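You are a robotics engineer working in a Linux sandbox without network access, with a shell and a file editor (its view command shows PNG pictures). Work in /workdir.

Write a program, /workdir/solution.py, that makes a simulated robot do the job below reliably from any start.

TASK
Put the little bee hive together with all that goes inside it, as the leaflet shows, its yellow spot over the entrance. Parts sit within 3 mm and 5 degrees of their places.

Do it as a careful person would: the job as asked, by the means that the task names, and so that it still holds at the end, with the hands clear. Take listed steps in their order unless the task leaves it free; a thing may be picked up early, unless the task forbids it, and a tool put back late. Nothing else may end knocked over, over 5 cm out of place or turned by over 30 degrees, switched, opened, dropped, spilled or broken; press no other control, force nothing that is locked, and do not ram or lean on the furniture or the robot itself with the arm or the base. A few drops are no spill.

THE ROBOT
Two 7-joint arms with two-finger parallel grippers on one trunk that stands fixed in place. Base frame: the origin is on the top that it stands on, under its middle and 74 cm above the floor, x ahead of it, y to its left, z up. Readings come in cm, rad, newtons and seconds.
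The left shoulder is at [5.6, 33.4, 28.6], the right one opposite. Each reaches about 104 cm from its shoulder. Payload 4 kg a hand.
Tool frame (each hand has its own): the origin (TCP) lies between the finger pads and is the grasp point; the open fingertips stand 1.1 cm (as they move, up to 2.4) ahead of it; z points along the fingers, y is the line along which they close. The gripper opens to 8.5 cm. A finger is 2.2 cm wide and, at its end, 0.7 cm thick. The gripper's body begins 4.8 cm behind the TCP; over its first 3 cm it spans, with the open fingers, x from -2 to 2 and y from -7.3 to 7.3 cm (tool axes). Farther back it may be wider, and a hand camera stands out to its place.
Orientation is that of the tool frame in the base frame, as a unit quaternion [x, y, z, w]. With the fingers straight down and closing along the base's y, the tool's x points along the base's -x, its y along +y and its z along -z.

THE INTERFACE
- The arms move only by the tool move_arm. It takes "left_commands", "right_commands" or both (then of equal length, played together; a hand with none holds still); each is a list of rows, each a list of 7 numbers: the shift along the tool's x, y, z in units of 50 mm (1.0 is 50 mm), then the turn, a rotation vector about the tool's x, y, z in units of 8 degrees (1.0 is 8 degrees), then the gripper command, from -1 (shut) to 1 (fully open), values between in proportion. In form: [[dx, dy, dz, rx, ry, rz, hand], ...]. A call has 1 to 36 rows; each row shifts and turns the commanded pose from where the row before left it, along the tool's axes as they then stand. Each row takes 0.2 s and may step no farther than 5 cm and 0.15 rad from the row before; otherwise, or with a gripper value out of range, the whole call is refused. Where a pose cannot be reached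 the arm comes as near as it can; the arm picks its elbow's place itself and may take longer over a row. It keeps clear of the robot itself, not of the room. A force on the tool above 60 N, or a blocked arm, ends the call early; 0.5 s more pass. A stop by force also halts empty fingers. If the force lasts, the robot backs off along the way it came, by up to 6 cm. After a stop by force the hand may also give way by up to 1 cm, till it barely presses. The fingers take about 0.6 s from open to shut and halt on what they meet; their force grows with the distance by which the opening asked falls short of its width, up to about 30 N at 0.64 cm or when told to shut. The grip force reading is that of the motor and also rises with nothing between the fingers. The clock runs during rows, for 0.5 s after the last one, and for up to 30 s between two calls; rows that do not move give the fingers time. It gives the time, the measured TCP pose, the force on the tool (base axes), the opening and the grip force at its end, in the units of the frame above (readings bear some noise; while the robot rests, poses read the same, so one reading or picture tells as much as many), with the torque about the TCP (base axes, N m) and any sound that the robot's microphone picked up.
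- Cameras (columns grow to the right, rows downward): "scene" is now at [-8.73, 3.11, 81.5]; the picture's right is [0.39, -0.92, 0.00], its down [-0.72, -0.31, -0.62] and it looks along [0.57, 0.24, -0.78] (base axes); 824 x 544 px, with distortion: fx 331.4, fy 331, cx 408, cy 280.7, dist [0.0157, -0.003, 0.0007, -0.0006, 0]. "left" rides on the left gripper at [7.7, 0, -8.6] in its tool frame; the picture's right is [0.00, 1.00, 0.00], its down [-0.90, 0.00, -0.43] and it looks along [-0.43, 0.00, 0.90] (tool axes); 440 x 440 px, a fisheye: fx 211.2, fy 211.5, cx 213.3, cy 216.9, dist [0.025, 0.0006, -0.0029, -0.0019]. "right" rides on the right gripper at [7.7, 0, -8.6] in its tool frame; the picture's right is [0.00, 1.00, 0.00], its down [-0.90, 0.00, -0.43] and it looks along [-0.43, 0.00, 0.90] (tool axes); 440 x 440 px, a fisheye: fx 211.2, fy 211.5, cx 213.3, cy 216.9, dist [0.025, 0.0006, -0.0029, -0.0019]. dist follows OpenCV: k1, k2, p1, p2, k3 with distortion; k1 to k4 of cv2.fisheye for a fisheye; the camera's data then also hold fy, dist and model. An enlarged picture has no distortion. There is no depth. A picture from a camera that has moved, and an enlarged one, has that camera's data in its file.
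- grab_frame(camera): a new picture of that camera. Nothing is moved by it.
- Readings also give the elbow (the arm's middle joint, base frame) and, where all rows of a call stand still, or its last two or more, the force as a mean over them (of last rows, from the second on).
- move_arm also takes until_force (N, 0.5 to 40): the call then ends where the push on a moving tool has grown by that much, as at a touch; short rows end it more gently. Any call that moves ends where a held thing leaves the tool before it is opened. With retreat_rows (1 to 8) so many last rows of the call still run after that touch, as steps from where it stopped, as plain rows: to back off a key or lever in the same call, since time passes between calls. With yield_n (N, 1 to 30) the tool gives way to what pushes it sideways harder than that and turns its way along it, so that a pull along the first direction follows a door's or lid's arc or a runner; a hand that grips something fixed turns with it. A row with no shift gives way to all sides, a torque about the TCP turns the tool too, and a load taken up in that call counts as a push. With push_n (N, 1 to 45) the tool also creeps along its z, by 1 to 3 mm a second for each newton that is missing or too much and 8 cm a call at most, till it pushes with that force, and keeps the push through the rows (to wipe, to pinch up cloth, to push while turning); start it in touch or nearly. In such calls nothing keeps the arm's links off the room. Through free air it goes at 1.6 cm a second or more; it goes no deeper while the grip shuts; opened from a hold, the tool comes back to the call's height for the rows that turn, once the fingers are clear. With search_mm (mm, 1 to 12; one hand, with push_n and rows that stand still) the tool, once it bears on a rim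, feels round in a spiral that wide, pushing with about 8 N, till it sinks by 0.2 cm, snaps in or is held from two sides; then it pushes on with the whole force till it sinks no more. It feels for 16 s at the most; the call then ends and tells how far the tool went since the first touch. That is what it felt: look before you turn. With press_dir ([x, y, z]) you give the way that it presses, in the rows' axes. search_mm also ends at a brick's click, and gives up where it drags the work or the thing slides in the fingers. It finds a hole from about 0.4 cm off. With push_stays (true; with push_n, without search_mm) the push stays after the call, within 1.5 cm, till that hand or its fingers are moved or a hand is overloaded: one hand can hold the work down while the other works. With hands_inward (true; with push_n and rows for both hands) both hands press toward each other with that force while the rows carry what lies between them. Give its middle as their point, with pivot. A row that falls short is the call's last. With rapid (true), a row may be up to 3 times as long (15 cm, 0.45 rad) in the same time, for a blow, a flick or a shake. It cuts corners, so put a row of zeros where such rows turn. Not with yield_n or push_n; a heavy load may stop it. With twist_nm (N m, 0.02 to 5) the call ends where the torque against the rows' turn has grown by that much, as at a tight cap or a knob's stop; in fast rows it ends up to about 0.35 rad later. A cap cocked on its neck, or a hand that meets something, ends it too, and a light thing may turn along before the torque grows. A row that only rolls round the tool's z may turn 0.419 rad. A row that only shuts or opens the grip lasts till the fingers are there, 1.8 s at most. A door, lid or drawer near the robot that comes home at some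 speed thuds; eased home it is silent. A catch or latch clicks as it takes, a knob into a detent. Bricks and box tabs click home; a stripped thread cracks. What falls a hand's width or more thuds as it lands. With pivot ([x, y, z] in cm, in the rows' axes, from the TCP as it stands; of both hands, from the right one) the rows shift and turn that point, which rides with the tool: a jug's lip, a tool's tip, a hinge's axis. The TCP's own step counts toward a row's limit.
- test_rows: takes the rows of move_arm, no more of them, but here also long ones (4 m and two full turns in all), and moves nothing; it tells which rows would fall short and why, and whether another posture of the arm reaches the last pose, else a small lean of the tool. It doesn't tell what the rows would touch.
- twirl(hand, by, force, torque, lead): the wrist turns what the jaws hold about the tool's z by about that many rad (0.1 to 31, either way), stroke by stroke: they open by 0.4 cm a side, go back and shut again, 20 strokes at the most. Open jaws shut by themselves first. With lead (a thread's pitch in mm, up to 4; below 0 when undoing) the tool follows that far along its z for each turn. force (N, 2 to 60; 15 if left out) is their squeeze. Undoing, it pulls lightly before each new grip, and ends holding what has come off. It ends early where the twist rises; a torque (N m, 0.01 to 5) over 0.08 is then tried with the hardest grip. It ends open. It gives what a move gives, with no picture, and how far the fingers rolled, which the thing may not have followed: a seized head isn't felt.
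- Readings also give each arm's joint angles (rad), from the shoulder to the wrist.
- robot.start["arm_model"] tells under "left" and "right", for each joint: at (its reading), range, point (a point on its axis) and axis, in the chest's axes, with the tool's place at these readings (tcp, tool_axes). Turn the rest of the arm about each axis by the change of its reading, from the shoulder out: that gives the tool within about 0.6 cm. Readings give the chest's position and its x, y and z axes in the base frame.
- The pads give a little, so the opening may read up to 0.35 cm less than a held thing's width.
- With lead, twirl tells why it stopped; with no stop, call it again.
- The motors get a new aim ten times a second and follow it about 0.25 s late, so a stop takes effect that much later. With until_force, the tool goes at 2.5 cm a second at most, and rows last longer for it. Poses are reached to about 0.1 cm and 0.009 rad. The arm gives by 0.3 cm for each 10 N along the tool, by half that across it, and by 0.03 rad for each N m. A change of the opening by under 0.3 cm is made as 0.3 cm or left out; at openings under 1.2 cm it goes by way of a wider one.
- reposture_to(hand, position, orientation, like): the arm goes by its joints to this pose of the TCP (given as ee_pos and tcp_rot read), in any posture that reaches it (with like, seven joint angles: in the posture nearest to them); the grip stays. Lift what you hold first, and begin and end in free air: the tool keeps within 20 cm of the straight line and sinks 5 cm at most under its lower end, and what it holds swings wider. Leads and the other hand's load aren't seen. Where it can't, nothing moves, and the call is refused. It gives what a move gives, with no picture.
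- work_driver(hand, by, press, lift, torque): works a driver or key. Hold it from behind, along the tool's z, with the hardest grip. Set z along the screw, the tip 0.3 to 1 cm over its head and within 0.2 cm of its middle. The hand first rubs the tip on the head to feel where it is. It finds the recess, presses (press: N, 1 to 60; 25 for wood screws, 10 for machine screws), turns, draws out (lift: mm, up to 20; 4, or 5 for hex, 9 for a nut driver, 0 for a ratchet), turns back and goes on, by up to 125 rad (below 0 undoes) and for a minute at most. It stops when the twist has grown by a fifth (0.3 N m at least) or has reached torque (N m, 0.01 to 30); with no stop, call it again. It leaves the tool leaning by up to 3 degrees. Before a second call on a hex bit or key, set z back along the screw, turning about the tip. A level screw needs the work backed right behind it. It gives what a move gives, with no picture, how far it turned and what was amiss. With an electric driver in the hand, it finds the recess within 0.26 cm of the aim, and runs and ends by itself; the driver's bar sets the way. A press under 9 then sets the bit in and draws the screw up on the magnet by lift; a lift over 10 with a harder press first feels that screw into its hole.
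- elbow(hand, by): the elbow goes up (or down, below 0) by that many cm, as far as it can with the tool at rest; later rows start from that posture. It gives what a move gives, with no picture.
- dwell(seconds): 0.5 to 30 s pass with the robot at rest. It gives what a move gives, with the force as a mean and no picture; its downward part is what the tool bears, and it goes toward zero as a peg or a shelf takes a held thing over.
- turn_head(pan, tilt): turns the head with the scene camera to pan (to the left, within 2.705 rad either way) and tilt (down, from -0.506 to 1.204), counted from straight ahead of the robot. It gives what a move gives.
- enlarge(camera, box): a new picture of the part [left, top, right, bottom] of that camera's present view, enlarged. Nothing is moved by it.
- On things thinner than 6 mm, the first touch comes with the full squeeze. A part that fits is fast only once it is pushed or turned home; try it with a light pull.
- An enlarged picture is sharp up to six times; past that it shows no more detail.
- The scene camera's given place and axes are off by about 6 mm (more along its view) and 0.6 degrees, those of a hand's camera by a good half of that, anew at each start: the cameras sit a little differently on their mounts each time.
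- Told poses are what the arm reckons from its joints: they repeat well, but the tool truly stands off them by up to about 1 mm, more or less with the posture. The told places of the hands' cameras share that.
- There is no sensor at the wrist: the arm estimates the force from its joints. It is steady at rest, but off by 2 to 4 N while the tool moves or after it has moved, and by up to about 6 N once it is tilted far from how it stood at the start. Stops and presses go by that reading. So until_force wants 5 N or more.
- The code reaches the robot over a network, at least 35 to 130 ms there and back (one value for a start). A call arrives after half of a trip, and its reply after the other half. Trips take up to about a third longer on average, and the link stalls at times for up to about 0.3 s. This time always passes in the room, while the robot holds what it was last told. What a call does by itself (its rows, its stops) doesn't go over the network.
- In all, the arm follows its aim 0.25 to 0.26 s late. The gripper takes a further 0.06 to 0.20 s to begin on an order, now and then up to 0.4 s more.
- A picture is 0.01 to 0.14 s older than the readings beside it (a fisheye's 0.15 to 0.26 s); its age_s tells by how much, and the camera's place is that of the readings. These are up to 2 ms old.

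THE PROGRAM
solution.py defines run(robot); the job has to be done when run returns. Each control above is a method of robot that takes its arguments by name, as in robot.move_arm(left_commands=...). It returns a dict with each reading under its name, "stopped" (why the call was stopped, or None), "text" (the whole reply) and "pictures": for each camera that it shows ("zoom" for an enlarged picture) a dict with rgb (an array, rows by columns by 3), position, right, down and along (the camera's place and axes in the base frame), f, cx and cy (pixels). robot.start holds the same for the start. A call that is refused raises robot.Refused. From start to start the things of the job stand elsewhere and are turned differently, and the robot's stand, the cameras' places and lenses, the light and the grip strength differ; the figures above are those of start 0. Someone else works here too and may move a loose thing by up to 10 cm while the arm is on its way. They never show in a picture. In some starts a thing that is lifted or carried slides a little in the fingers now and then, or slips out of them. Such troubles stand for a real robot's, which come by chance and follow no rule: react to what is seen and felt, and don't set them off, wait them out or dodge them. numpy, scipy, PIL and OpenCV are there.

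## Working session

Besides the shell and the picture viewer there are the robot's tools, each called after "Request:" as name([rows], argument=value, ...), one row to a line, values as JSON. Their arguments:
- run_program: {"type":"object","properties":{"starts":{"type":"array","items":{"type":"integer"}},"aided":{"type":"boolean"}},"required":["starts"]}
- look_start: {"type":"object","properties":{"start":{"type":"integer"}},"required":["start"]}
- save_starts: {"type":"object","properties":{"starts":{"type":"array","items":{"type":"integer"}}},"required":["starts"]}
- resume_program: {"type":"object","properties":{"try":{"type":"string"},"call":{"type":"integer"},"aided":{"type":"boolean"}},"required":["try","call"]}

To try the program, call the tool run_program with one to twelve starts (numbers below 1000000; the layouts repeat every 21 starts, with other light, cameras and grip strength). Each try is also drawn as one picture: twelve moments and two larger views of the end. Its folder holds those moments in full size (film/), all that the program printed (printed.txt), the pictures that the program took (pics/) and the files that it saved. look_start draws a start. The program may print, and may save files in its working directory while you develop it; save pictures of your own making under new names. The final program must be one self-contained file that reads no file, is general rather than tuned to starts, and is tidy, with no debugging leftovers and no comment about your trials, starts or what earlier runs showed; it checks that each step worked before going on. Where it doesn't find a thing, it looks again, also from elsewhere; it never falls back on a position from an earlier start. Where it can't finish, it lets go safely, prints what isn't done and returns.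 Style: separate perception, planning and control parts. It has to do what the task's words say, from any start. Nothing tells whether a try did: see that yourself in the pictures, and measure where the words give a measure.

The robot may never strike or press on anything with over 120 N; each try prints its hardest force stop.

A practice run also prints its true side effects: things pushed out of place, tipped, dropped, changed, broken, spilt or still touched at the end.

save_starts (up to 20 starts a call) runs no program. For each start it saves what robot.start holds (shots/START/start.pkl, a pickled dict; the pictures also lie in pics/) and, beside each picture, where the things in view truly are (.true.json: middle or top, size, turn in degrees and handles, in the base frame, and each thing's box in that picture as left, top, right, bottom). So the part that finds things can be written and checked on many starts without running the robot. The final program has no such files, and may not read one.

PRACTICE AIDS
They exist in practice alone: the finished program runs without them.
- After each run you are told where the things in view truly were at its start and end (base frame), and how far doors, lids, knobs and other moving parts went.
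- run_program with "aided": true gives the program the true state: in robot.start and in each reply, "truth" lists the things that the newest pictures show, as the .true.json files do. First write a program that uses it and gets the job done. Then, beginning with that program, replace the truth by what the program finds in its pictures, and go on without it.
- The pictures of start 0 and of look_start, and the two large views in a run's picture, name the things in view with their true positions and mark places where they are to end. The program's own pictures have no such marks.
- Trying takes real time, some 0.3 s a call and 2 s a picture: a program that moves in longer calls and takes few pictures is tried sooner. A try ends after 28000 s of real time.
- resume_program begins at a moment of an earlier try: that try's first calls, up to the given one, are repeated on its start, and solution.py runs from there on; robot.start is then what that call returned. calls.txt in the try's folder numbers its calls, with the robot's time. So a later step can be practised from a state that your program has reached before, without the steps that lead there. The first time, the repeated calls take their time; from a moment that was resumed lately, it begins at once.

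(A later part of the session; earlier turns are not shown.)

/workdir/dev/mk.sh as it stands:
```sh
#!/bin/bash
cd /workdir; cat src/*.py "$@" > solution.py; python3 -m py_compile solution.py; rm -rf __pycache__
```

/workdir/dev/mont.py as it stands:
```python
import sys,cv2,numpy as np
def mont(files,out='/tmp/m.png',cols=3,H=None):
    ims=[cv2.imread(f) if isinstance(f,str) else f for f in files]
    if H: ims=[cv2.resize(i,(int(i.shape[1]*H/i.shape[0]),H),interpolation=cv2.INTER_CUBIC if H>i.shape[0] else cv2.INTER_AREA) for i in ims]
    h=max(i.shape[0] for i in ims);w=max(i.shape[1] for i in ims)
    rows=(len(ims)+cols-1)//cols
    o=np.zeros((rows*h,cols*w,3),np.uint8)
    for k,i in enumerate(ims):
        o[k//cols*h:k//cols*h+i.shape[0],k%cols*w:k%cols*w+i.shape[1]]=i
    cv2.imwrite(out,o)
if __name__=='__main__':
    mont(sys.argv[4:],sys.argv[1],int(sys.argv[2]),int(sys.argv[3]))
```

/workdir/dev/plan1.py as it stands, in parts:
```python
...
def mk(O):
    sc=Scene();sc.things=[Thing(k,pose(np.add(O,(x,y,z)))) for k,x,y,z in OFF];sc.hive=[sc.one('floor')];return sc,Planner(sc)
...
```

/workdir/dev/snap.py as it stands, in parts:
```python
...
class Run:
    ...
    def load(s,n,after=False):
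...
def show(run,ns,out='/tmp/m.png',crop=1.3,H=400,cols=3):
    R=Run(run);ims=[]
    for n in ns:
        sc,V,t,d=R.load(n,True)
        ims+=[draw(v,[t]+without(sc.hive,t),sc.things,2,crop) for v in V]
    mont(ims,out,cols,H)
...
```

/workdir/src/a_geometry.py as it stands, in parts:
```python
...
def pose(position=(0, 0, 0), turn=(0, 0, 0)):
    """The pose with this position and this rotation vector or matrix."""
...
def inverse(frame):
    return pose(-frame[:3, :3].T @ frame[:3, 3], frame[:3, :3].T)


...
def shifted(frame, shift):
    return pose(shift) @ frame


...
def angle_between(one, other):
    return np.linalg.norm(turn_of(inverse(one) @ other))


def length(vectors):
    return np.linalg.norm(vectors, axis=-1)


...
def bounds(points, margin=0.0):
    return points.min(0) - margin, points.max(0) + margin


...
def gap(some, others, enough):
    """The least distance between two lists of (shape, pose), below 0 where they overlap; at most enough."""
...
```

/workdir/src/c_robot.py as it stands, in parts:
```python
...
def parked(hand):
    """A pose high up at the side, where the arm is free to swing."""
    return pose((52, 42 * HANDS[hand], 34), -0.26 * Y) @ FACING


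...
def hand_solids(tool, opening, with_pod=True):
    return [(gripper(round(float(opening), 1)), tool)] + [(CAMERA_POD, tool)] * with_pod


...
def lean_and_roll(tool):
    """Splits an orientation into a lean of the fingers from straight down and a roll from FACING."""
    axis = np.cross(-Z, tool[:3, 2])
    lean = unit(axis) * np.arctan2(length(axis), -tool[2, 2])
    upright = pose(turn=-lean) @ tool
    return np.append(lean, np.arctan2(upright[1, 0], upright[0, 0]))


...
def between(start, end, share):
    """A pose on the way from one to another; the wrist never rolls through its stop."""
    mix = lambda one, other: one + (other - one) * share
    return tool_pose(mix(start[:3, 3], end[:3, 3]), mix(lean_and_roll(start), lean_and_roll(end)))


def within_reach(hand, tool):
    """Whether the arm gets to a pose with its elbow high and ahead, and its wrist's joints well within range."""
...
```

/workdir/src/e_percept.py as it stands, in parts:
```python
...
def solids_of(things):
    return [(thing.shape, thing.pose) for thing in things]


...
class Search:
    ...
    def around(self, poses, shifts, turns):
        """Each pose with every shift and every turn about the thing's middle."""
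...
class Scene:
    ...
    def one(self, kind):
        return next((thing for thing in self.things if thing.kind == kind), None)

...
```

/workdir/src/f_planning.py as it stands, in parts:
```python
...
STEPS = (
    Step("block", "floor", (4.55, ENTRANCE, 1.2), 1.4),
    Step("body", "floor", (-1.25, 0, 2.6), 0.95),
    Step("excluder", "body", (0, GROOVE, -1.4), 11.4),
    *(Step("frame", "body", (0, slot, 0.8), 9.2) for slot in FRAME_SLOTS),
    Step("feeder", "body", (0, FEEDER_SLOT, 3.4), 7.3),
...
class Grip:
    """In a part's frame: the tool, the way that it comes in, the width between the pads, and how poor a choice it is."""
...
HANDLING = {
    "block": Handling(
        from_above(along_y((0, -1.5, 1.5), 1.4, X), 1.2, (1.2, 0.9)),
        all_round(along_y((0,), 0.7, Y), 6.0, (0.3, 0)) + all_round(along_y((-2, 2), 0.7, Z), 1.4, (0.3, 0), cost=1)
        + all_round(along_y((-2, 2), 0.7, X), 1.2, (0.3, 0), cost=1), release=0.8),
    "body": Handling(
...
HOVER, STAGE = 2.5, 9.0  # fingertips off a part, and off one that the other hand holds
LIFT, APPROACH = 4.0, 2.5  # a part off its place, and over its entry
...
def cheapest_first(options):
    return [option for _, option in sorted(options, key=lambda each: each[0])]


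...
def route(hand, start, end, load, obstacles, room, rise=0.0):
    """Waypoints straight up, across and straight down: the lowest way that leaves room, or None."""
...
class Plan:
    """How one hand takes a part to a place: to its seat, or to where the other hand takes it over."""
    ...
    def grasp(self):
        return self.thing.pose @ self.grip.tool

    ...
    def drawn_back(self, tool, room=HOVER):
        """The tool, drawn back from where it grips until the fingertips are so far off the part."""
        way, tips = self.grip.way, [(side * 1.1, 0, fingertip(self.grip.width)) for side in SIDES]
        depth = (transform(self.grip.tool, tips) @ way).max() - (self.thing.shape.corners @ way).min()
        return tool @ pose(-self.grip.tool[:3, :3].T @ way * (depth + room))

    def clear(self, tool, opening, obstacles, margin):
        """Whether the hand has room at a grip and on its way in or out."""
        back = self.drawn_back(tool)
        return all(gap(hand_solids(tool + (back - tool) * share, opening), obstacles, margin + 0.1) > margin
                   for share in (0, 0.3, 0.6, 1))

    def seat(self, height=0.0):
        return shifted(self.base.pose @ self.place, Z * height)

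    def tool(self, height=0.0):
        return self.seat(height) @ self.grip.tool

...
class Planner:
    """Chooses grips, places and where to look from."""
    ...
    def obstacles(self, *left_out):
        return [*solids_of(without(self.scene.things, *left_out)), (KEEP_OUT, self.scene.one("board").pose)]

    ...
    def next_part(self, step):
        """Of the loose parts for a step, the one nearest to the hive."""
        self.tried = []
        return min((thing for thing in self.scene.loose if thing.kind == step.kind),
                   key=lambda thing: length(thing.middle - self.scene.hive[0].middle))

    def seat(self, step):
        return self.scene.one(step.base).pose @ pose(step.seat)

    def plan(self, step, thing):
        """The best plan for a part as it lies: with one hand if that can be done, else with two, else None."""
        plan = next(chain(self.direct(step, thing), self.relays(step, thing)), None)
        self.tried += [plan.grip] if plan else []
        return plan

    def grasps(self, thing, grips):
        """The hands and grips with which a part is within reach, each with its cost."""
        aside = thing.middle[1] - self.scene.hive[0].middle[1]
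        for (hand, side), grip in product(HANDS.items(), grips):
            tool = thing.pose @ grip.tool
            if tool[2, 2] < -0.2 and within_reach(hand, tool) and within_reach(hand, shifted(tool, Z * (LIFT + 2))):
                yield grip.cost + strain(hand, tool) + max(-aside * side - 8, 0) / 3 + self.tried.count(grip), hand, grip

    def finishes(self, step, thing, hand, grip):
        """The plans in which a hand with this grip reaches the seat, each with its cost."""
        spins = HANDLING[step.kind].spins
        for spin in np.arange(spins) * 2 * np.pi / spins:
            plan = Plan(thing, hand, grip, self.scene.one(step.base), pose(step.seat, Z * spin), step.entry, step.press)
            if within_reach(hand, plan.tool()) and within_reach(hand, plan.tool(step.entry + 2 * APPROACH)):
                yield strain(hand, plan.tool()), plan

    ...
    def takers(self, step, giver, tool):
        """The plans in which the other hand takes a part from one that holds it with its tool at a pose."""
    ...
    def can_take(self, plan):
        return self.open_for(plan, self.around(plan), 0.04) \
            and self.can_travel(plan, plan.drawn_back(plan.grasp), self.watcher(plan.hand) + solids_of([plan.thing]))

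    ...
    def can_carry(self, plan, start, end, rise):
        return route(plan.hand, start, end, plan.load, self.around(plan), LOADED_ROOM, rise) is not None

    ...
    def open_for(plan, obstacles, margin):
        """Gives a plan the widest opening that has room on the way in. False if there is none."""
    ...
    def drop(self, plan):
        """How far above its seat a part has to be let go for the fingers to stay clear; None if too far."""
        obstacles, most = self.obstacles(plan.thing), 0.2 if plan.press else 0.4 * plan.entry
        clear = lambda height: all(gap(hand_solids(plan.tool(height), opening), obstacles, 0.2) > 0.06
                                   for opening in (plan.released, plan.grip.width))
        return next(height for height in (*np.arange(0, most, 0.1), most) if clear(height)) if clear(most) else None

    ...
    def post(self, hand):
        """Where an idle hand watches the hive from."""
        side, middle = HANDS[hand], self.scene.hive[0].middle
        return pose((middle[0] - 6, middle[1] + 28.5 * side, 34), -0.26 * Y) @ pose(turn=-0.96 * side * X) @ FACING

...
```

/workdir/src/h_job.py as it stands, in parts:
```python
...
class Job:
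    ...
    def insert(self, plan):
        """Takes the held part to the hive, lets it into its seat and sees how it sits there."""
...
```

```bash
cd /workdir; cat > dev/plan6.py <<'E'
import sys;sys.path.insert(0,'/workdir/dev')
from plan1 import *
rs=np.random.default_rng(int(sys.argv[1]));N=int(sys.argv[2])
def state(O,k):
    sc,P=mk(O)
    for st in STEPS[:k]:
        th=P.next_part(st);th.pose=P.seat(st);sc.hive.append(th)
    return sc,P
for k in map(int,sys.argv[3:]):
  st=STEPS[k];ok=0;rel=0
  for n in range(N):
    O=[(63,13,0),(58,13,0),(58,18,0),(63,18,0)][n%4];sc,P=state(O,k);th=P.next_part(st);home=th.pose
    for _ in range(500):
        a=rs.uniform(0,2*np.pi);r=rs.uniform(3,10)
        th.pose=shifted(home,(r*np.cos(a),r*np.sin(a),0))@pose(turn=Z*rs.normal(0,.08));th.pose[2,3]=.9
        if (abs((th.corners-O)[:,:2])<(17,44)).all() and gap(solids_of([th]),solids_of(t for t in sc.things if t is not th and t.kind!='board'),1)>0.2: break
    else: continue
    t0=time.time();p=P.plan(st,th)
    if p: ok+=1;rel+=p.taker is not None
    else: print(st.kind,O,(th.middle-O)[:2].round(1),'gap %.2f'%gap(solids_of([th]),solids_of(t for t in sc.things if t is not th and t.kind!='board'),3),'%.0fs'%(time.time()-t0),flush=True)
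  print(st.kind,'ok at once',ok,'relay',rel,'of',N,flush=True)
E
export OMP_NUM_THREADS=1; (timeout 550 python3 dev/plan6.py 1 24 0 1 2 3 6 > /tmp/a.txt &  timeout 550 python3 dev/plan6.py 1 24 7 8 9 10 11 12 > /tmp/b.txt; wait); cat /tmp/a.txt /tmp/b.txt
```

```text
block (63, 18, 0) [ 5.4 -5.6] gap 0.74 2s
block (63, 13, 0) [14.6  3.5] gap 0.96 1s
block (63, 18, 0) [ 5.2 -1.2] gap 0.53 2s
block (63, 18, 0) [15.4 -0.4] gap 1.60 0s
block (63, 13, 0) [ 15.8 -11.3] gap 0.26 0s
block ok at once 19 relay 0 of 24
body ok at once 24 relay 0 of 24
excluder ok at once 24 relay 0 of 24
frame ok at once 24 relay 0 of 24
frame ok at once 24 relay 0 of 24
feeder ok at once 24 relay 0 of 24
fondant ok at once 24 relay 0 of 24
crown ok at once 24 relay 0 of 24
cork ok at once 24 relay 0 of 24
plug (63, 13, 0) [5.7 2.5] gap 1.06 45s
plug ok at once 23 relay 0 of 24
roof ok at once 24 relay 0 of 24
```

```bash
cd /workdir; cat > /tmp/d1.py <<'E'
exec(open('/workdir/dev/snap.py').read().split("if __name__")[0])
LR=lambda t:np.degrees(lean_and_roll(t))[[0,1,3]].round()
R=Run('024_start26')
for n,k in ((20,2),(21,2),(22,2),(39,3)):
    sc,V,th,d=R.load(n,True);P=Planner(sc);st=STEPS[k];H=HANDLING[st.kind]
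    print(n,th.kind,th.middle,bounds(th.corners))
    G=cheapest_first((c,Plan(th,h,g,sc.one('board'))) for c,h,g in P.grasps(th,H.pinches+H.grips))
    op=[g for g in G if P.open_for(g,P.around(g),.04)]
    print(' reach',len(G),'open',len(op),'take',sum(P.can_take(g) for g in op))
    for g in op[:12]: print('  ',g.hand,g.grasp[:3,3],g.grasp[:3,2],g.grip.tool[:3,3],g.opening,P.can_take(g),len(list(islice(P.takers(st,g,g.grasp),3))))
show('024_start26',[20,39],crop=2,cols=4,H=330)
E
OMP_NUM_THREADS=1 python3 /tmp/d1.py
```

```text
20 excluder [65.61 -3.81  6.34] (array([60.49, -9.2 ,  3.19]), array([70.72,  1.58,  9.48]))
 reach 101 open 1 take 1
   left [62.    1.75  9.45] [-0.26 -0.84 -0.47] [ 3.62  0.   12.41] 2.4 True 0
21 excluder [69.1  -5.12  5.84] (array([ 63.22, -11.2 ,   2.69]), array([74.97,  0.96,  9.  ]))
 reach 68 open 0 take 0
22 excluder [64.21 -4.64  6.1 ] (array([ 57.27, -11.42,   2.57]), array([71.15,  2.15,  9.62]))
 reach 117 open 0 take 0
39 frame [ 65.61 -12.64   5.86] (array([ 59.9 , -15.07,   0.88]), array([ 71.31, -10.22,  10.84]))
 reach 110 open 2 take 0
   left [ 60.17 -12.6    5.84] [ 0.71  0.24 -0.66] [-5.44  0.    5.04] 2.8 False 3
   left [ 59.94 -12.5    5.56] [ 0.87  0.17 -0.47] [-5.67  0.    4.73] 2.8 False 3
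```

View /tmp/m.png

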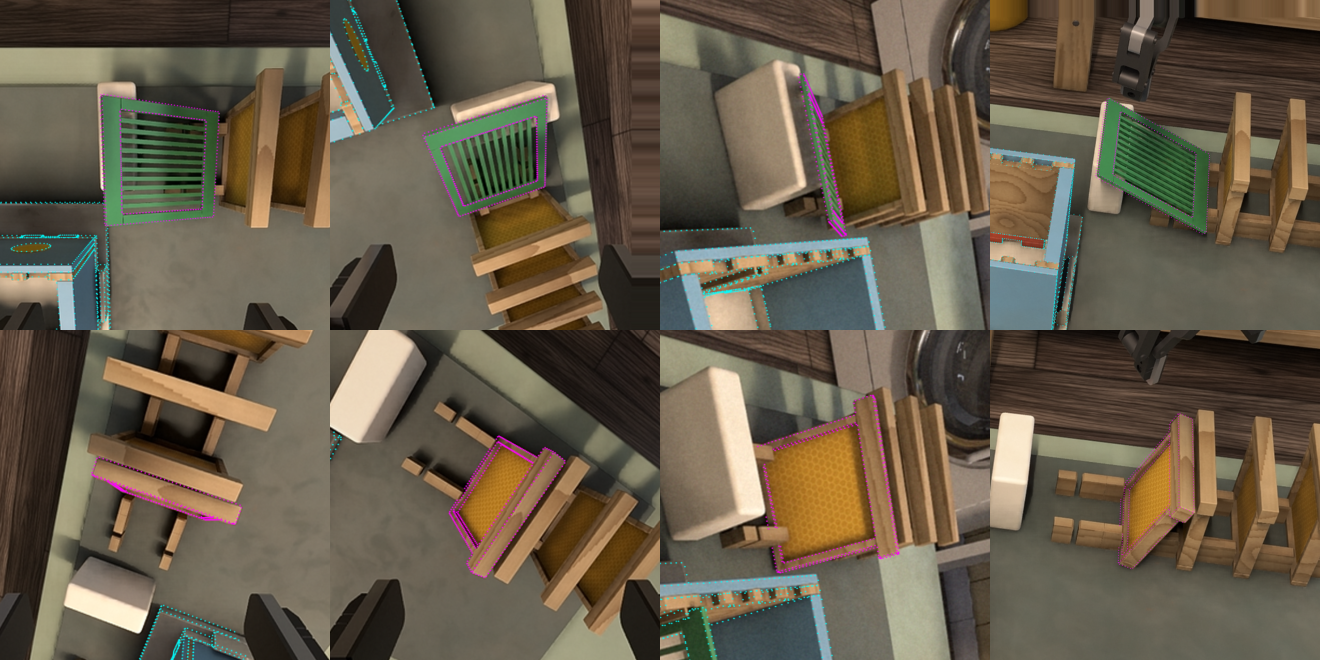

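```bash
cd /workdir; cat > /tmp/d1.py <<'E'
exec(open('/workdir/dev/snap.py').read().split("if __name__")[0])
LR=lambda t:np.degrees(lean_and_roll(t))[[0,1,3]].round()
R=Run('024_start26')
for n,k in ((20,2),):
    sc,V,th,d=R.load(n,True);P=Planner(sc);st=STEPS[k];H=HANDLING[st.kind]
    G=cheapest_first((c,Plan(th,h,g,sc.one('board'))) for c,h,g in P.grasps(th,H.pinches+H.grips))
    op=[g for g in G if P.open_for(g,P.around(g),.04)]
    for g in op:
        print(LR(g.grasp),g.grip in H.grips,g.grip.tool)
        for c,p in P.finishes(st,th,g.hand,g.grip):
            print('fin',LR(p.tool()),P.drop(p),P.can_take(p),P.can_carry(p,p.grasp,p.tool(p.entry+APPROACH),LIFT))
    from collections import Counter
    C=Counter()
    for g in G:
        w=g.grip.width+.35
        bad=[t.kind for t in sc.things if t is not th and not g.clear(g.grasp,w,solids_of([t]),.04)]+['keep']*(not g.clear(g.grasp,w,P.obstacles(*sc.things),.04))+['self']*(not g.clear(g.grasp,w,solids_of([th]),.04))
        C[tuple(bad)]+=1
    print(C)
E
OMP_NUM_THREADS=1 python3 /tmp/d1.py
```

```text
[-59.  18.  -9.] False [[-0.97  0.    0.26  3.62]
 [ 0.    1.    0.    0.  ]
 [-0.26  0.   -0.97 12.41]
 [ 0.    0.    0.    1.  ]]
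fin [ 0. 15. -0.] 1.3 True True
Counter({('body', 'fondant'): 26, ('fondant',): 26, ('body', 'keep'): 8, ('body',): 6, ('body', 'floor', 'board', 'rack', 'fondant', 'keep', 'self'): 4, ('body', 'floor', 'board', 'rack', 'keep'): 4, ('body', 'fondant', 'keep', 'self'): 4, ('body', 'floor', 'keep'): 4, ('body', 'floor', 'rack', 'fondant', 'self'): 3, ('fondant', 'self'): 3, ('body', 'floor', 'fondant', 'keep', 'self'): 2, ('body', 'fondant', 'keep'): 2, ('body', 'floor', 'board', 'rack', 'self'): 1, ('body', 'floor', 'self'): 1, ('body', 'board', 'rack', 'fondant', 'self'): 1, ('rack', 'fondant', 'self'): 1, ('body', 'fondant', 'self'): 1, ('body', 'rack', 'fondant', 'self'): 1, ('body', 'self'): 1, (): 1, ('floor', 'rack', 'fondant', 'self'): 1})
```

```bash
cd /workdir; cat > /tmp/d1.py <<'E'
exec(open('/workdir/dev/snap.py').read().split("if __name__")[0])
LR=lambda t:np.degrees(lean_and_roll(t))[[0,1,3]].round()
R=Run('024_start26')
sc,V,th,d=R.load(30,True);P=Planner(sc);T=V[0].meta['tools']
print({h:(T[h][:3,3],LR(T[h])) for h in T})
g=Grip(inverse(th.pose)@T['left'],(inverse(th.pose)@T['left'])[:3,2],.4,0);pl=Plan(th,'left',g,sc.one('board'))
s=pl.drawn_back(T['left'],STAGE);print(s[:3,3],within_reach('left',s),within_reach('left',T['left']))
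ob=P.obstacles()+hand_solids(T['right'],.4);end=P.post('left');print(end[:3,3],LR(end))
for h in (0,3,6,9,12):
  up=shifted(s,Z*h);over=shifted(end,Z*max(up[2,3]-end[2,3],0))
  way=[between(up,over,x) for x in np.linspace(0,1,15)]
  print(h,[int(within_reach('left',t)) for t in way],np.array([gap(hand_solids(t,8.5),ob,4) for t in way]))
E
OMP_NUM_THREADS=1 python3 /tmp/d1.py; grep -n "===== crown" -A12 runs/024_start25/log.txt | head -3; awk '/===== roof/,0' runs/024_start25/log.txt | grep -v "refresh\|settle\|feel" | cut -c1-200 | head -60
```

```text
{'left': (array([50.65,  3.45, 31.1 ]), array([-37.,  26.,  59.])), 'right': (array([48.08, -0.54, 30.41]), array([21., -9., 57.]))}
[55.31 10.03 38.94] False True
[47.28 41.45 34.  ] [-55. -10.  -8.]
0 [0, 1, 1, 1, 1, 1, 1, 1, 1, 1, 1, 1, 1, 1, 1] [4 4 4 4 4 4 4 4 4 4 4 4 4 4 4]
3 [0, 0, 0, 1, 1, 1, 1, 1, 1, 1, 1, 1, 1, 1, 1] [3.47 4.   4.   4.   4.   4.   4.   4.   4.   4.   4.   4.   4.   4.   4.  ]
6 [0, 0, 0, 0, 0, 1, 1, 1, 1, 1, 1, 1, 1, 1, 1] [4 4 4 4 4 4 4 4 4 4 4 4 4 4 4]
9 [0, 0, 0, 0, 0, 0, 0, 0, 0, 1, 1, 0, 0, 0, 0] [4 4 4 4 4 4 4 4 4 4 4 4 4 4 4]
12 [0, 0, 0, 0, 0, 0, 0, 0, 0, 0, 0, 0, 0, 0, 0] [4 4 4 4 4 4 4 4 4 4 4 4 4 4 4]
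301: 538.4 ===== crown
302- 538.4  plan left [ 0. -0. 90.] [ 0. -0. 90.] w 0.6 open 2.6
303- 538.4  > pick
 653.9 ===== roof
 653.9  plan left [-0. -0. 90.] [ 0. -0. 90.] w 1.76 open 3.76
 653.9  > pick
 663.1   #96 confirm True roof [50.06 47.03  4.5 ] [ -0.    0.  179.8] moved [-0.02 -0.01 -0.  ] ev 0.89 [0.88, 0.9]  true [50.0, 47.0, 4.5] y90.0 t0 err [ 0.06  0.03 -0.  ] cpu 0.7
 668.1   #97 confirm True roof [50.05 47.01  4.5 ] [ -0.    0.  179.8] moved [-0.01 -0.02 -0.  ] ev 0.83 [0.88, 0.81]  true [50.0, 47.0, 4.5] y90.0 t0 err [ 0.05  0.01 -0.  ] cpu 0.7
 670.1  grasped 1.79 26.7 F [-2.2 -0.8  2.5]
 670.1  > carry
 673.0    stop: stopped in row 6 (left hand): the held thing left the tool; the commanded pose is now the  [[-0.3, -1.0, 1.2]]
 673.0 !! Setback go the part slipped out
 673.0  > back_off
 675.6  > search
 687.7   #98 recover True roof [50.01 47.07  4.5 ] [  -0.     0.  -179.7] moved [-0.14  0.08 -0.11] ev 0.72 [0.83, 0.78, 0.2, 0.75]  true [50.0, 47.0, 4.5] y90.0 t0 err [0.01 0.07 0.  ] cpu 27.6
 687.7 !! found roof [50.01 47.07  4.5 ] [  -0.     0.  -179.7] 0 err [0.01 0.07 0.  ]
 687.7 ===== plug
 687.7  > back_off
 717.7  > search
 726.6   #99 recover True plug [52.09 15.18 14.66] [-2.2  0.9  0. ] moved [ 0.09 -0.21  0.13] ev 0.88 [0.97, 0.92, 0.81, 0.87]  true [52.2, 15.2, 14.7] y90.0 t0 err [-0.11 -0.02 -0.04] cpu 15.0
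 726.6 !! found plug [52.09 15.18 14.66] [-2.2  0.9  0. ] rr [-0.11 -0.02 -0.04]
 726.6 ===== roof
 726.6  plan left [  0.   0. -90.] [  0.  -0. -90.] w 1.76 open 3.76
 726.6  > pick
 752.9   #101 confirm True roof [50.02 47.04  4.5 ] [  -0.     0.  -179.9] moved [ 0.01 -0.03 -0.  ] ev 0.90 [0.9, 0.9]  true [50.0, 47.0, 4.5] y90.0 t0 err [ 0.02  0.04 -0.  ] cpu 0.7
 758.0   #102 confirm True roof [50.03 47.02  4.5 ] [  -0.     0.  -179.8] moved [ 0.01 -0.02 -0.  ] ev 0.83 [0.88, 0.8]  true [50.0, 47.0, 4.5] y90.0 t0 err [ 0.03  0.02 -0.  ] cpu 0.7
 760.0  grasped 1.79 26.7 F [-1.5 -0.5  2.5]
 760.0  > carry
 767.5   #103 measure True roof [52.06 17.98 23.12] [ -0.    0.4 179.7] moved [-0.01 -0.03 -0.07] ev 0.89 [0.84, 0.87, 0.92] hive 0.88 true [52.1, 18.0, 23.2] y90.0 t0 err [-0.04 -0.02 -0.08] cpu 2.0
 767.5    held miss [0.02 0.1  6.82] tilt 0.3 turn 0.1 true [ 0.   -0.1   6.85]
 771.3   #104 measure True roof [52.09 18.06 21.59] [ -0.1   0.4 179.7] moved [-0.   -0.01 -0.  ] ev 0.88 [0.84, 0.85, 0.92] hive 0.92 true [52.1, 18.1, 21.6] y90.0 t0 err [-0.01 -0.04 -0.01] cpu 2.0
 771.3    held miss [-0.02  0.01  5.29] tilt 0.3 turn 0.1 true [0.   0.   5.25]
 771.3  align True
 778.3  slide True
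 780.1   #105 measure True roof [52.07 18.07 16.26] [  0.   -0.  179.7] moved [-0.01  0.03 -0.03] ev 0.88 [0.89, 0.82, 0.91] hive 0.84 true [52.1, 18.1, 16.3] y90.0 t0 err [-0.03 -0.03 -0.04] cpu 2.2
 780.1    held miss [-0.01  0.01 -0.04] tilt 0.0 turn 0.1 true [ 0.    0.   -0.05]
 780.1  lower True
 780.1  > let_go
 785.4   #106 measure True roof [52.08 18.08 16.24] [  0.1  -0.2 179.7] moved [ 0.03  0.01 -0.06] ev 0.87 [0.87, 0.84, 0.89] hive 0.84 true [52.1, 18.1, 16.3] y90.0 t0 err [-0.02 -0.02 -0.06] cpu 2.1
 785.4  inspect [-0.02 -0.01 -0.06] tilt 0.1 turn 0.0 true [ 0.    0.   -0.05]
```

```bash
cd /workdir; grep -n "55[0-5]\.[0-9]" runs/024_start26/calls.txt | cut -c1-400 | head; ls runs/024_start26/pics | sed -n 1,5p
```

```text
175:175 550.4 s move_arm
176:176 553.6 s move_arm
177:177 555.4 s move_arm
000_left.json
000_left.png
000_right.json
000_right.png
000_scene.json
```

```bash
cd /workdir; cat >> /tmp/d1.py <<'E'
rs=np.random.default_rng(0)
for end in (P.post('left'),parked('left')):
  print([route('left',shifted(s,rs.normal(0,.3,3)),end,lambda t:hand_solids(t,8.5),ob,4) is not None for _ in range(10)])
  up=s;over=end
  count = 3 + int(length(over[:3, 3] - up[:3, 3]) / 2.5 + 8 * angle_between(up, over))
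  print([int(within_reach('left',between(up,over,x))) for x in np.linspace(0,1,count)])
E
OMP_NUM_THREADS=1 python3 /tmp/d1.py | tail -4
```

```text
[True, True, True, True, True, True, True, True, True, True]
[0, 0, 1, 1, 1, 1, 1, 1, 1, 1, 1, 1, 1, 1, 1, 1, 1, 1, 1, 1, 1, 1, 1, 1, 1, 1, 1, 1]
[True, True, True, True, True, True, True, True, True, True]
[0, 0, 0, 1, 1, 1, 1, 1, 1, 1, 1, 1, 1, 1, 1, 1, 1, 1, 1, 1, 1, 1, 1, 1, 1, 1, 1]
```

```bash
cd /workdir; cp solution.py /tmp/sol_keep.py; cat > solution.py <<'E'
def run(robot):
    print({k:v for k,v in robot.start.items() if 'ee_pos' in k or 'rot' in k or 'joint' in k or 'width' in k})
E
sed -n 417,510p src/e_percept.py
```

```text
def plausibility(thing, scenery):
    """Less than 1 if a thing would reach into another or into the leaflet's room, or would hang in the air."""
    holed = [other for other in scenery if thing.kind in ROUND and other.kind == "crown"]
    keep_out = [(KEEP_OUT, other.pose) for other in scenery if other.kind == "board"]
    room = gap(solids_of([thing]), solids_of(without(scenery, thing, *holed)) + keep_out, 1)
    if thing.kind != "board" and room < -0.3:
        return 0.4
    return 1.0 if thing.settled or thing.gripped or gap(solids_of([thing]), solids_of(holed), room) < 0.7 else 0.75


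def choose(views, thing, poses, freedom_of, scenery, along=(), habit=0.0):
    """Fits the thing from each pose, leaves it at the best and returns the evidence; habit favours the first."""
    others = [other for freedom in along for other in freedom.things]
    before, results = [other.pose for other in others], []
    for start in poses:
        thing.pose = start
        fit(views, [freedom_of(thing), *along], scenery)
        score = evidence(views, thing, scenery) * plausibility(thing, scenery)
        results.append((score + habit * (not results), score, thing.pose, [other.pose for other in others],
                        [view.wobble for view in views]))
        for other, frame in zip(others, before):
            other.pose = frame
    _, score, thing.pose, frames, wobbles = max(results, key=lambda result: result[0])
    for other, frame in zip(others, frames):
        other.pose = frame
    for view, wobble in zip(views, wobbles):
        view.wobble = wobble
    return score


def without(things, *left_out):
    return [thing for thing in things if thing not in left_out]


def resting(thing):
    return standing([thing])


def relocate(views, thing, scenery, reach, freedom_of=resting, axes=(X, Y, Z), along=()):
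    """Looks for the thing near where it is thought to be. Returns the evidence."""
    found = Search(views, thing.kind, without(scenery, thing)).narrow(thing.pose[None], reach, axes, count=2)
    return choose(views, thing, [thing.pose, *found], freedom_of, scenery, along, habit=0.06)


def find(views, thing, scenery, area):
    """Looks for the thing standing upright anywhere in an area. Returns the evidence for the best guess."""
    height = {"board": 0.0, "plug": BOARD_HEIGHT + 0.2}.get(thing.kind, BOARD_HEIGHT)
    poses = Search(views, thing.kind, without(scenery, thing)).standing_in(area, height)
    return choose(views, thing, poses, resting, scenery)


def find_fallen(views, thing, scenery, area, guesses):
    """Looks for the thing any way up, in an area and near some poses. False, and nothing changes, if in vain."""
    before, others = thing.pose, without(scenery, thing)
    search = Search(views, thing.kind, others)
    poses = [*guesses, *search.jostle(np.array(guesses), 1.5, 2), *search.standing_in(area, BOARD_HEIGHT)[:3],
             *search.fallen_in(area, solids_of(others))]
    if thing.kind == "body":  # it looks nearly the same upside down, and is never carried high enough to turn over
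        poses = [start for start in poses if angle_between(start, before) < 2]
    if choose(views, thing, poses, unbound, scenery) < SURE + 0.05:
        thing.pose = before
        return False
    relabel(thing)
    lay_flat(thing)
    return True


def lay_flat(thing):
    """Puts a thing that lies on the board, as nearly as can be seen, exactly onto it."""
    thing.settled = False
    for lie in thing.shape.lies[1 if thing.kind == "plug" else 0:]:  # a plug stands only in its socket
        up = thing.pose[:3, :3] @ lie[2, :3]
        rise = transform(lie, thing.shape.middle)[2] + BOARD_HEIGHT - thing.middle[2]
        if up[2] > np.cos(min(0.3 / thing.shape.radius, 0.1)) and abs(rise) < 0.15:
            thing.pose, thing.settled = shifted(turned(thing.pose, np.cross(up, Z), thing.middle), Z * rise), True


def relabel(thing):
    """Of the poses in which a symmetrical part looks the same, gives it the plainest."""
    frame = thing.pose
    if thing.kind in ROUND:
        level = abs(frame[2, 2]) > 0.95
        spin = np.arctan2(frame[1, 0], frame[1, 1]) if level else np.arctan2(frame[2, 1], -frame[2, 0])
        thing.pose = frame @ pose(turn=-Z * spin)
    elif thing.kind in ("fondant", "excluder") and frame[2, 2] < -0.2:
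        thing.pose = turned(frame, frame[:3, 1] * np.pi, thing.middle)


# ------------------------------------------------------------------------ the scene

CERTAIN, SURE, DOUBTFUL = 0.6, 0.45, 0.3  # evidence
LANDMARKS = ("body", "feeder", "floor", "roof")
KIT = (*LANDMARKS, "board", "fondant", "frame", "frame", "frame", "frame", "excluder", "crown", "block", "plug", "cork")
```

Request:
resume_program(try="024_start26", call=176, aided=true)

```text
start 26: the program ran to its end; ended at 554 s after 0 calls; force stops 0; side effects: hv grid is still touched; picture: runs/025_start26/film.png
truly, at the start (base frame, cm): entrance block middle [69.5, 8.5, 1.6], turned 90.0 degrees; hive body middle [49.5, -14.0, 5.9], turned 90.0 degrees; wax frame middle [66.5, -26.0, 6.0], turned 90.0 degrees; wax frame middle [66.5, -21.0, 6.0], turned 90.0 degrees; wax frame middle [66.5, -16.0, 6.0], turned 90.0 degrees; wax frame middle [66.5, -11.0, 6.0], turned 90.0 degrees; queen excluder middle [66.5, -6.0, 7.0], turned 90.0 degrees; frame feeder middle [67.0, 29.0, 4.7], turned 90.0 degrees; fondant block middle [68.0, 0.5, 4.3], turned 90.0 degrees; crown board middle [67.0, 45.0, 2.8], turned 90.0 degrees; queen cell plug middle [69.5, 17.0, 3.0], turned 90.0 degrees; feed hole cork middle [69.5, 22.2, 2.0], turned 90.0 degrees; hive roof middle [50.0, 42.0, 4.5], turned 90.0 degrees; hive leaflet middle [29.5, 23.2, 13.3], turned 95.0 degrees; hive floor middle [53.3, 13.0, 2.7], turned 90.0 degrees; hive board middle [58.0, 13.0, 1.8], turned 90.0 degrees
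truly, at the end (base frame, cm): entrance block middle [57.8, 8.5, 2.8], turned 90.0 degrees; hive body middle [52.0, 13.0, 8.5], turned 90.0 degrees; wax frame middle [66.5, -26.0, 6.0], turned 90.0 degrees; wax frame middle [66.5, -21.0, 6.0], turned 90.0 degrees; wax frame middle [66.5, -16.0, 6.0], turned 90.0 degrees; wax frame middle [65.8, -12.7, 5.9], turned 90.0 degrees; queen excluder middle [48.3, 0.2, 24.5], turned 148.0 degrees; frame feeder middle [67.0, 29.0, 4.7], turned 90.0 degrees; fondant block middle [68.0, 0.5, 4.3], turned 90.0 degrees; crown board middle [67.0, 45.0, 2.8], turned 90.0 degrees; queen cell plug middle [69.5, 17.0, 3.0], turned 90.0 degrees; feed hole cork middle [69.5, 22.2, 2.0], turned 90.0 degrees; hive roof middle [50.0, 42.0, 4.5], turned 90.0 degrees; hive floor middle [53.3, 13.0, 2.7], turned 90.0 degrees; hive board middle [58.0, 13.0, 1.8], turned 90.0 degrees; hive leaflet middle [29.5, 23.2, 13.3], turned 95.0 degrees
{'left_ee_pos': [51.33, 3.41, 41.08], 'left_tcp_rot': [0.799, 0.46, -0.352, 0.163], 'left_grip_width': 1.61, 'left_joint angles': [0.042, 0.761, -0.438, 0.75, -0.496, 1.841, -1.538], 'right_ee_pos': [48.18, -0.53, 30.88], 'right_tcp_rot': [0.859, 0.467, 0.17, -0.125], 'right_grip_width': 0.36, 'right_joint angles': [-0.175, 0.499, -1.068, 1.56, 0.347, 0.932, 0.096], "left joints allow a turn about the tool's z of": [5.061, -1.571]}
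```

```bash
cd /workdir; dev/mk.sh dev/tail.py; cmp solution.py /tmp/sol_keep.py && echo restored; cat >> /tmp/d1.py <<'E'
s=pose([51.33, 3.41, 41.08],Rotation.from_quat([0.799, 0.46, -0.352, 0.163]).as_matrix())
for end in (P.post('left'),parked('left')):
  print(route('left',s,end,lambda t:hand_solids(t,8.5),ob,4) is not None)
  up=s;over=end
  count = 3 + int(length(over[:3, 3] - up[:3, 3]) / 2.5 + 8 * angle_between(up, over))
  print([int(within_reach('left',between(up,over,x))) for x in np.linspace(0,1,count)])
  print(np.array([gap(hand_solids(between(up,over,x),8.5),ob,4) for x in np.linspace(0,1,count)]))
E
OMP_NUM_THREADS=1 python3 /tmp/d1.py | tail -6
```

```text
restored
False
[1, 1, 1, 1, 1, 1, 1, 1, 1, 1, 1, 1, 1, 1, 1, 1, 1, 1, 1, 1, 1, 1, 1, 1, 1, 1, 1, 1, 1, 1, 1]
[0.81 0.83 0.05 0.42 0.92 1.47 1.99 2.58 3.04 3.58 4.   4.   4.   4.   4.   4.   4.   4.   4.   4.   4.   4.   4.   4.   4.   4.   4.   4.   4.   4.   4.  ]
False
[1, 1, 1, 1, 1, 1, 1, 1, 1, 1, 1, 1, 1, 1, 1, 1, 1, 1, 1, 1, 1, 1, 1, 1, 1, 1, 1, 1, 1, 1]
[0.81 0.97 0.27 0.92 1.55 2.12 2.7  3.43 4.   4.   4.   4.   4.   4.   4.   4.   4.   4.   4.   4.   4.   4.   4.   4.   4.   4.   4.   4.   4.   4.  ]
```

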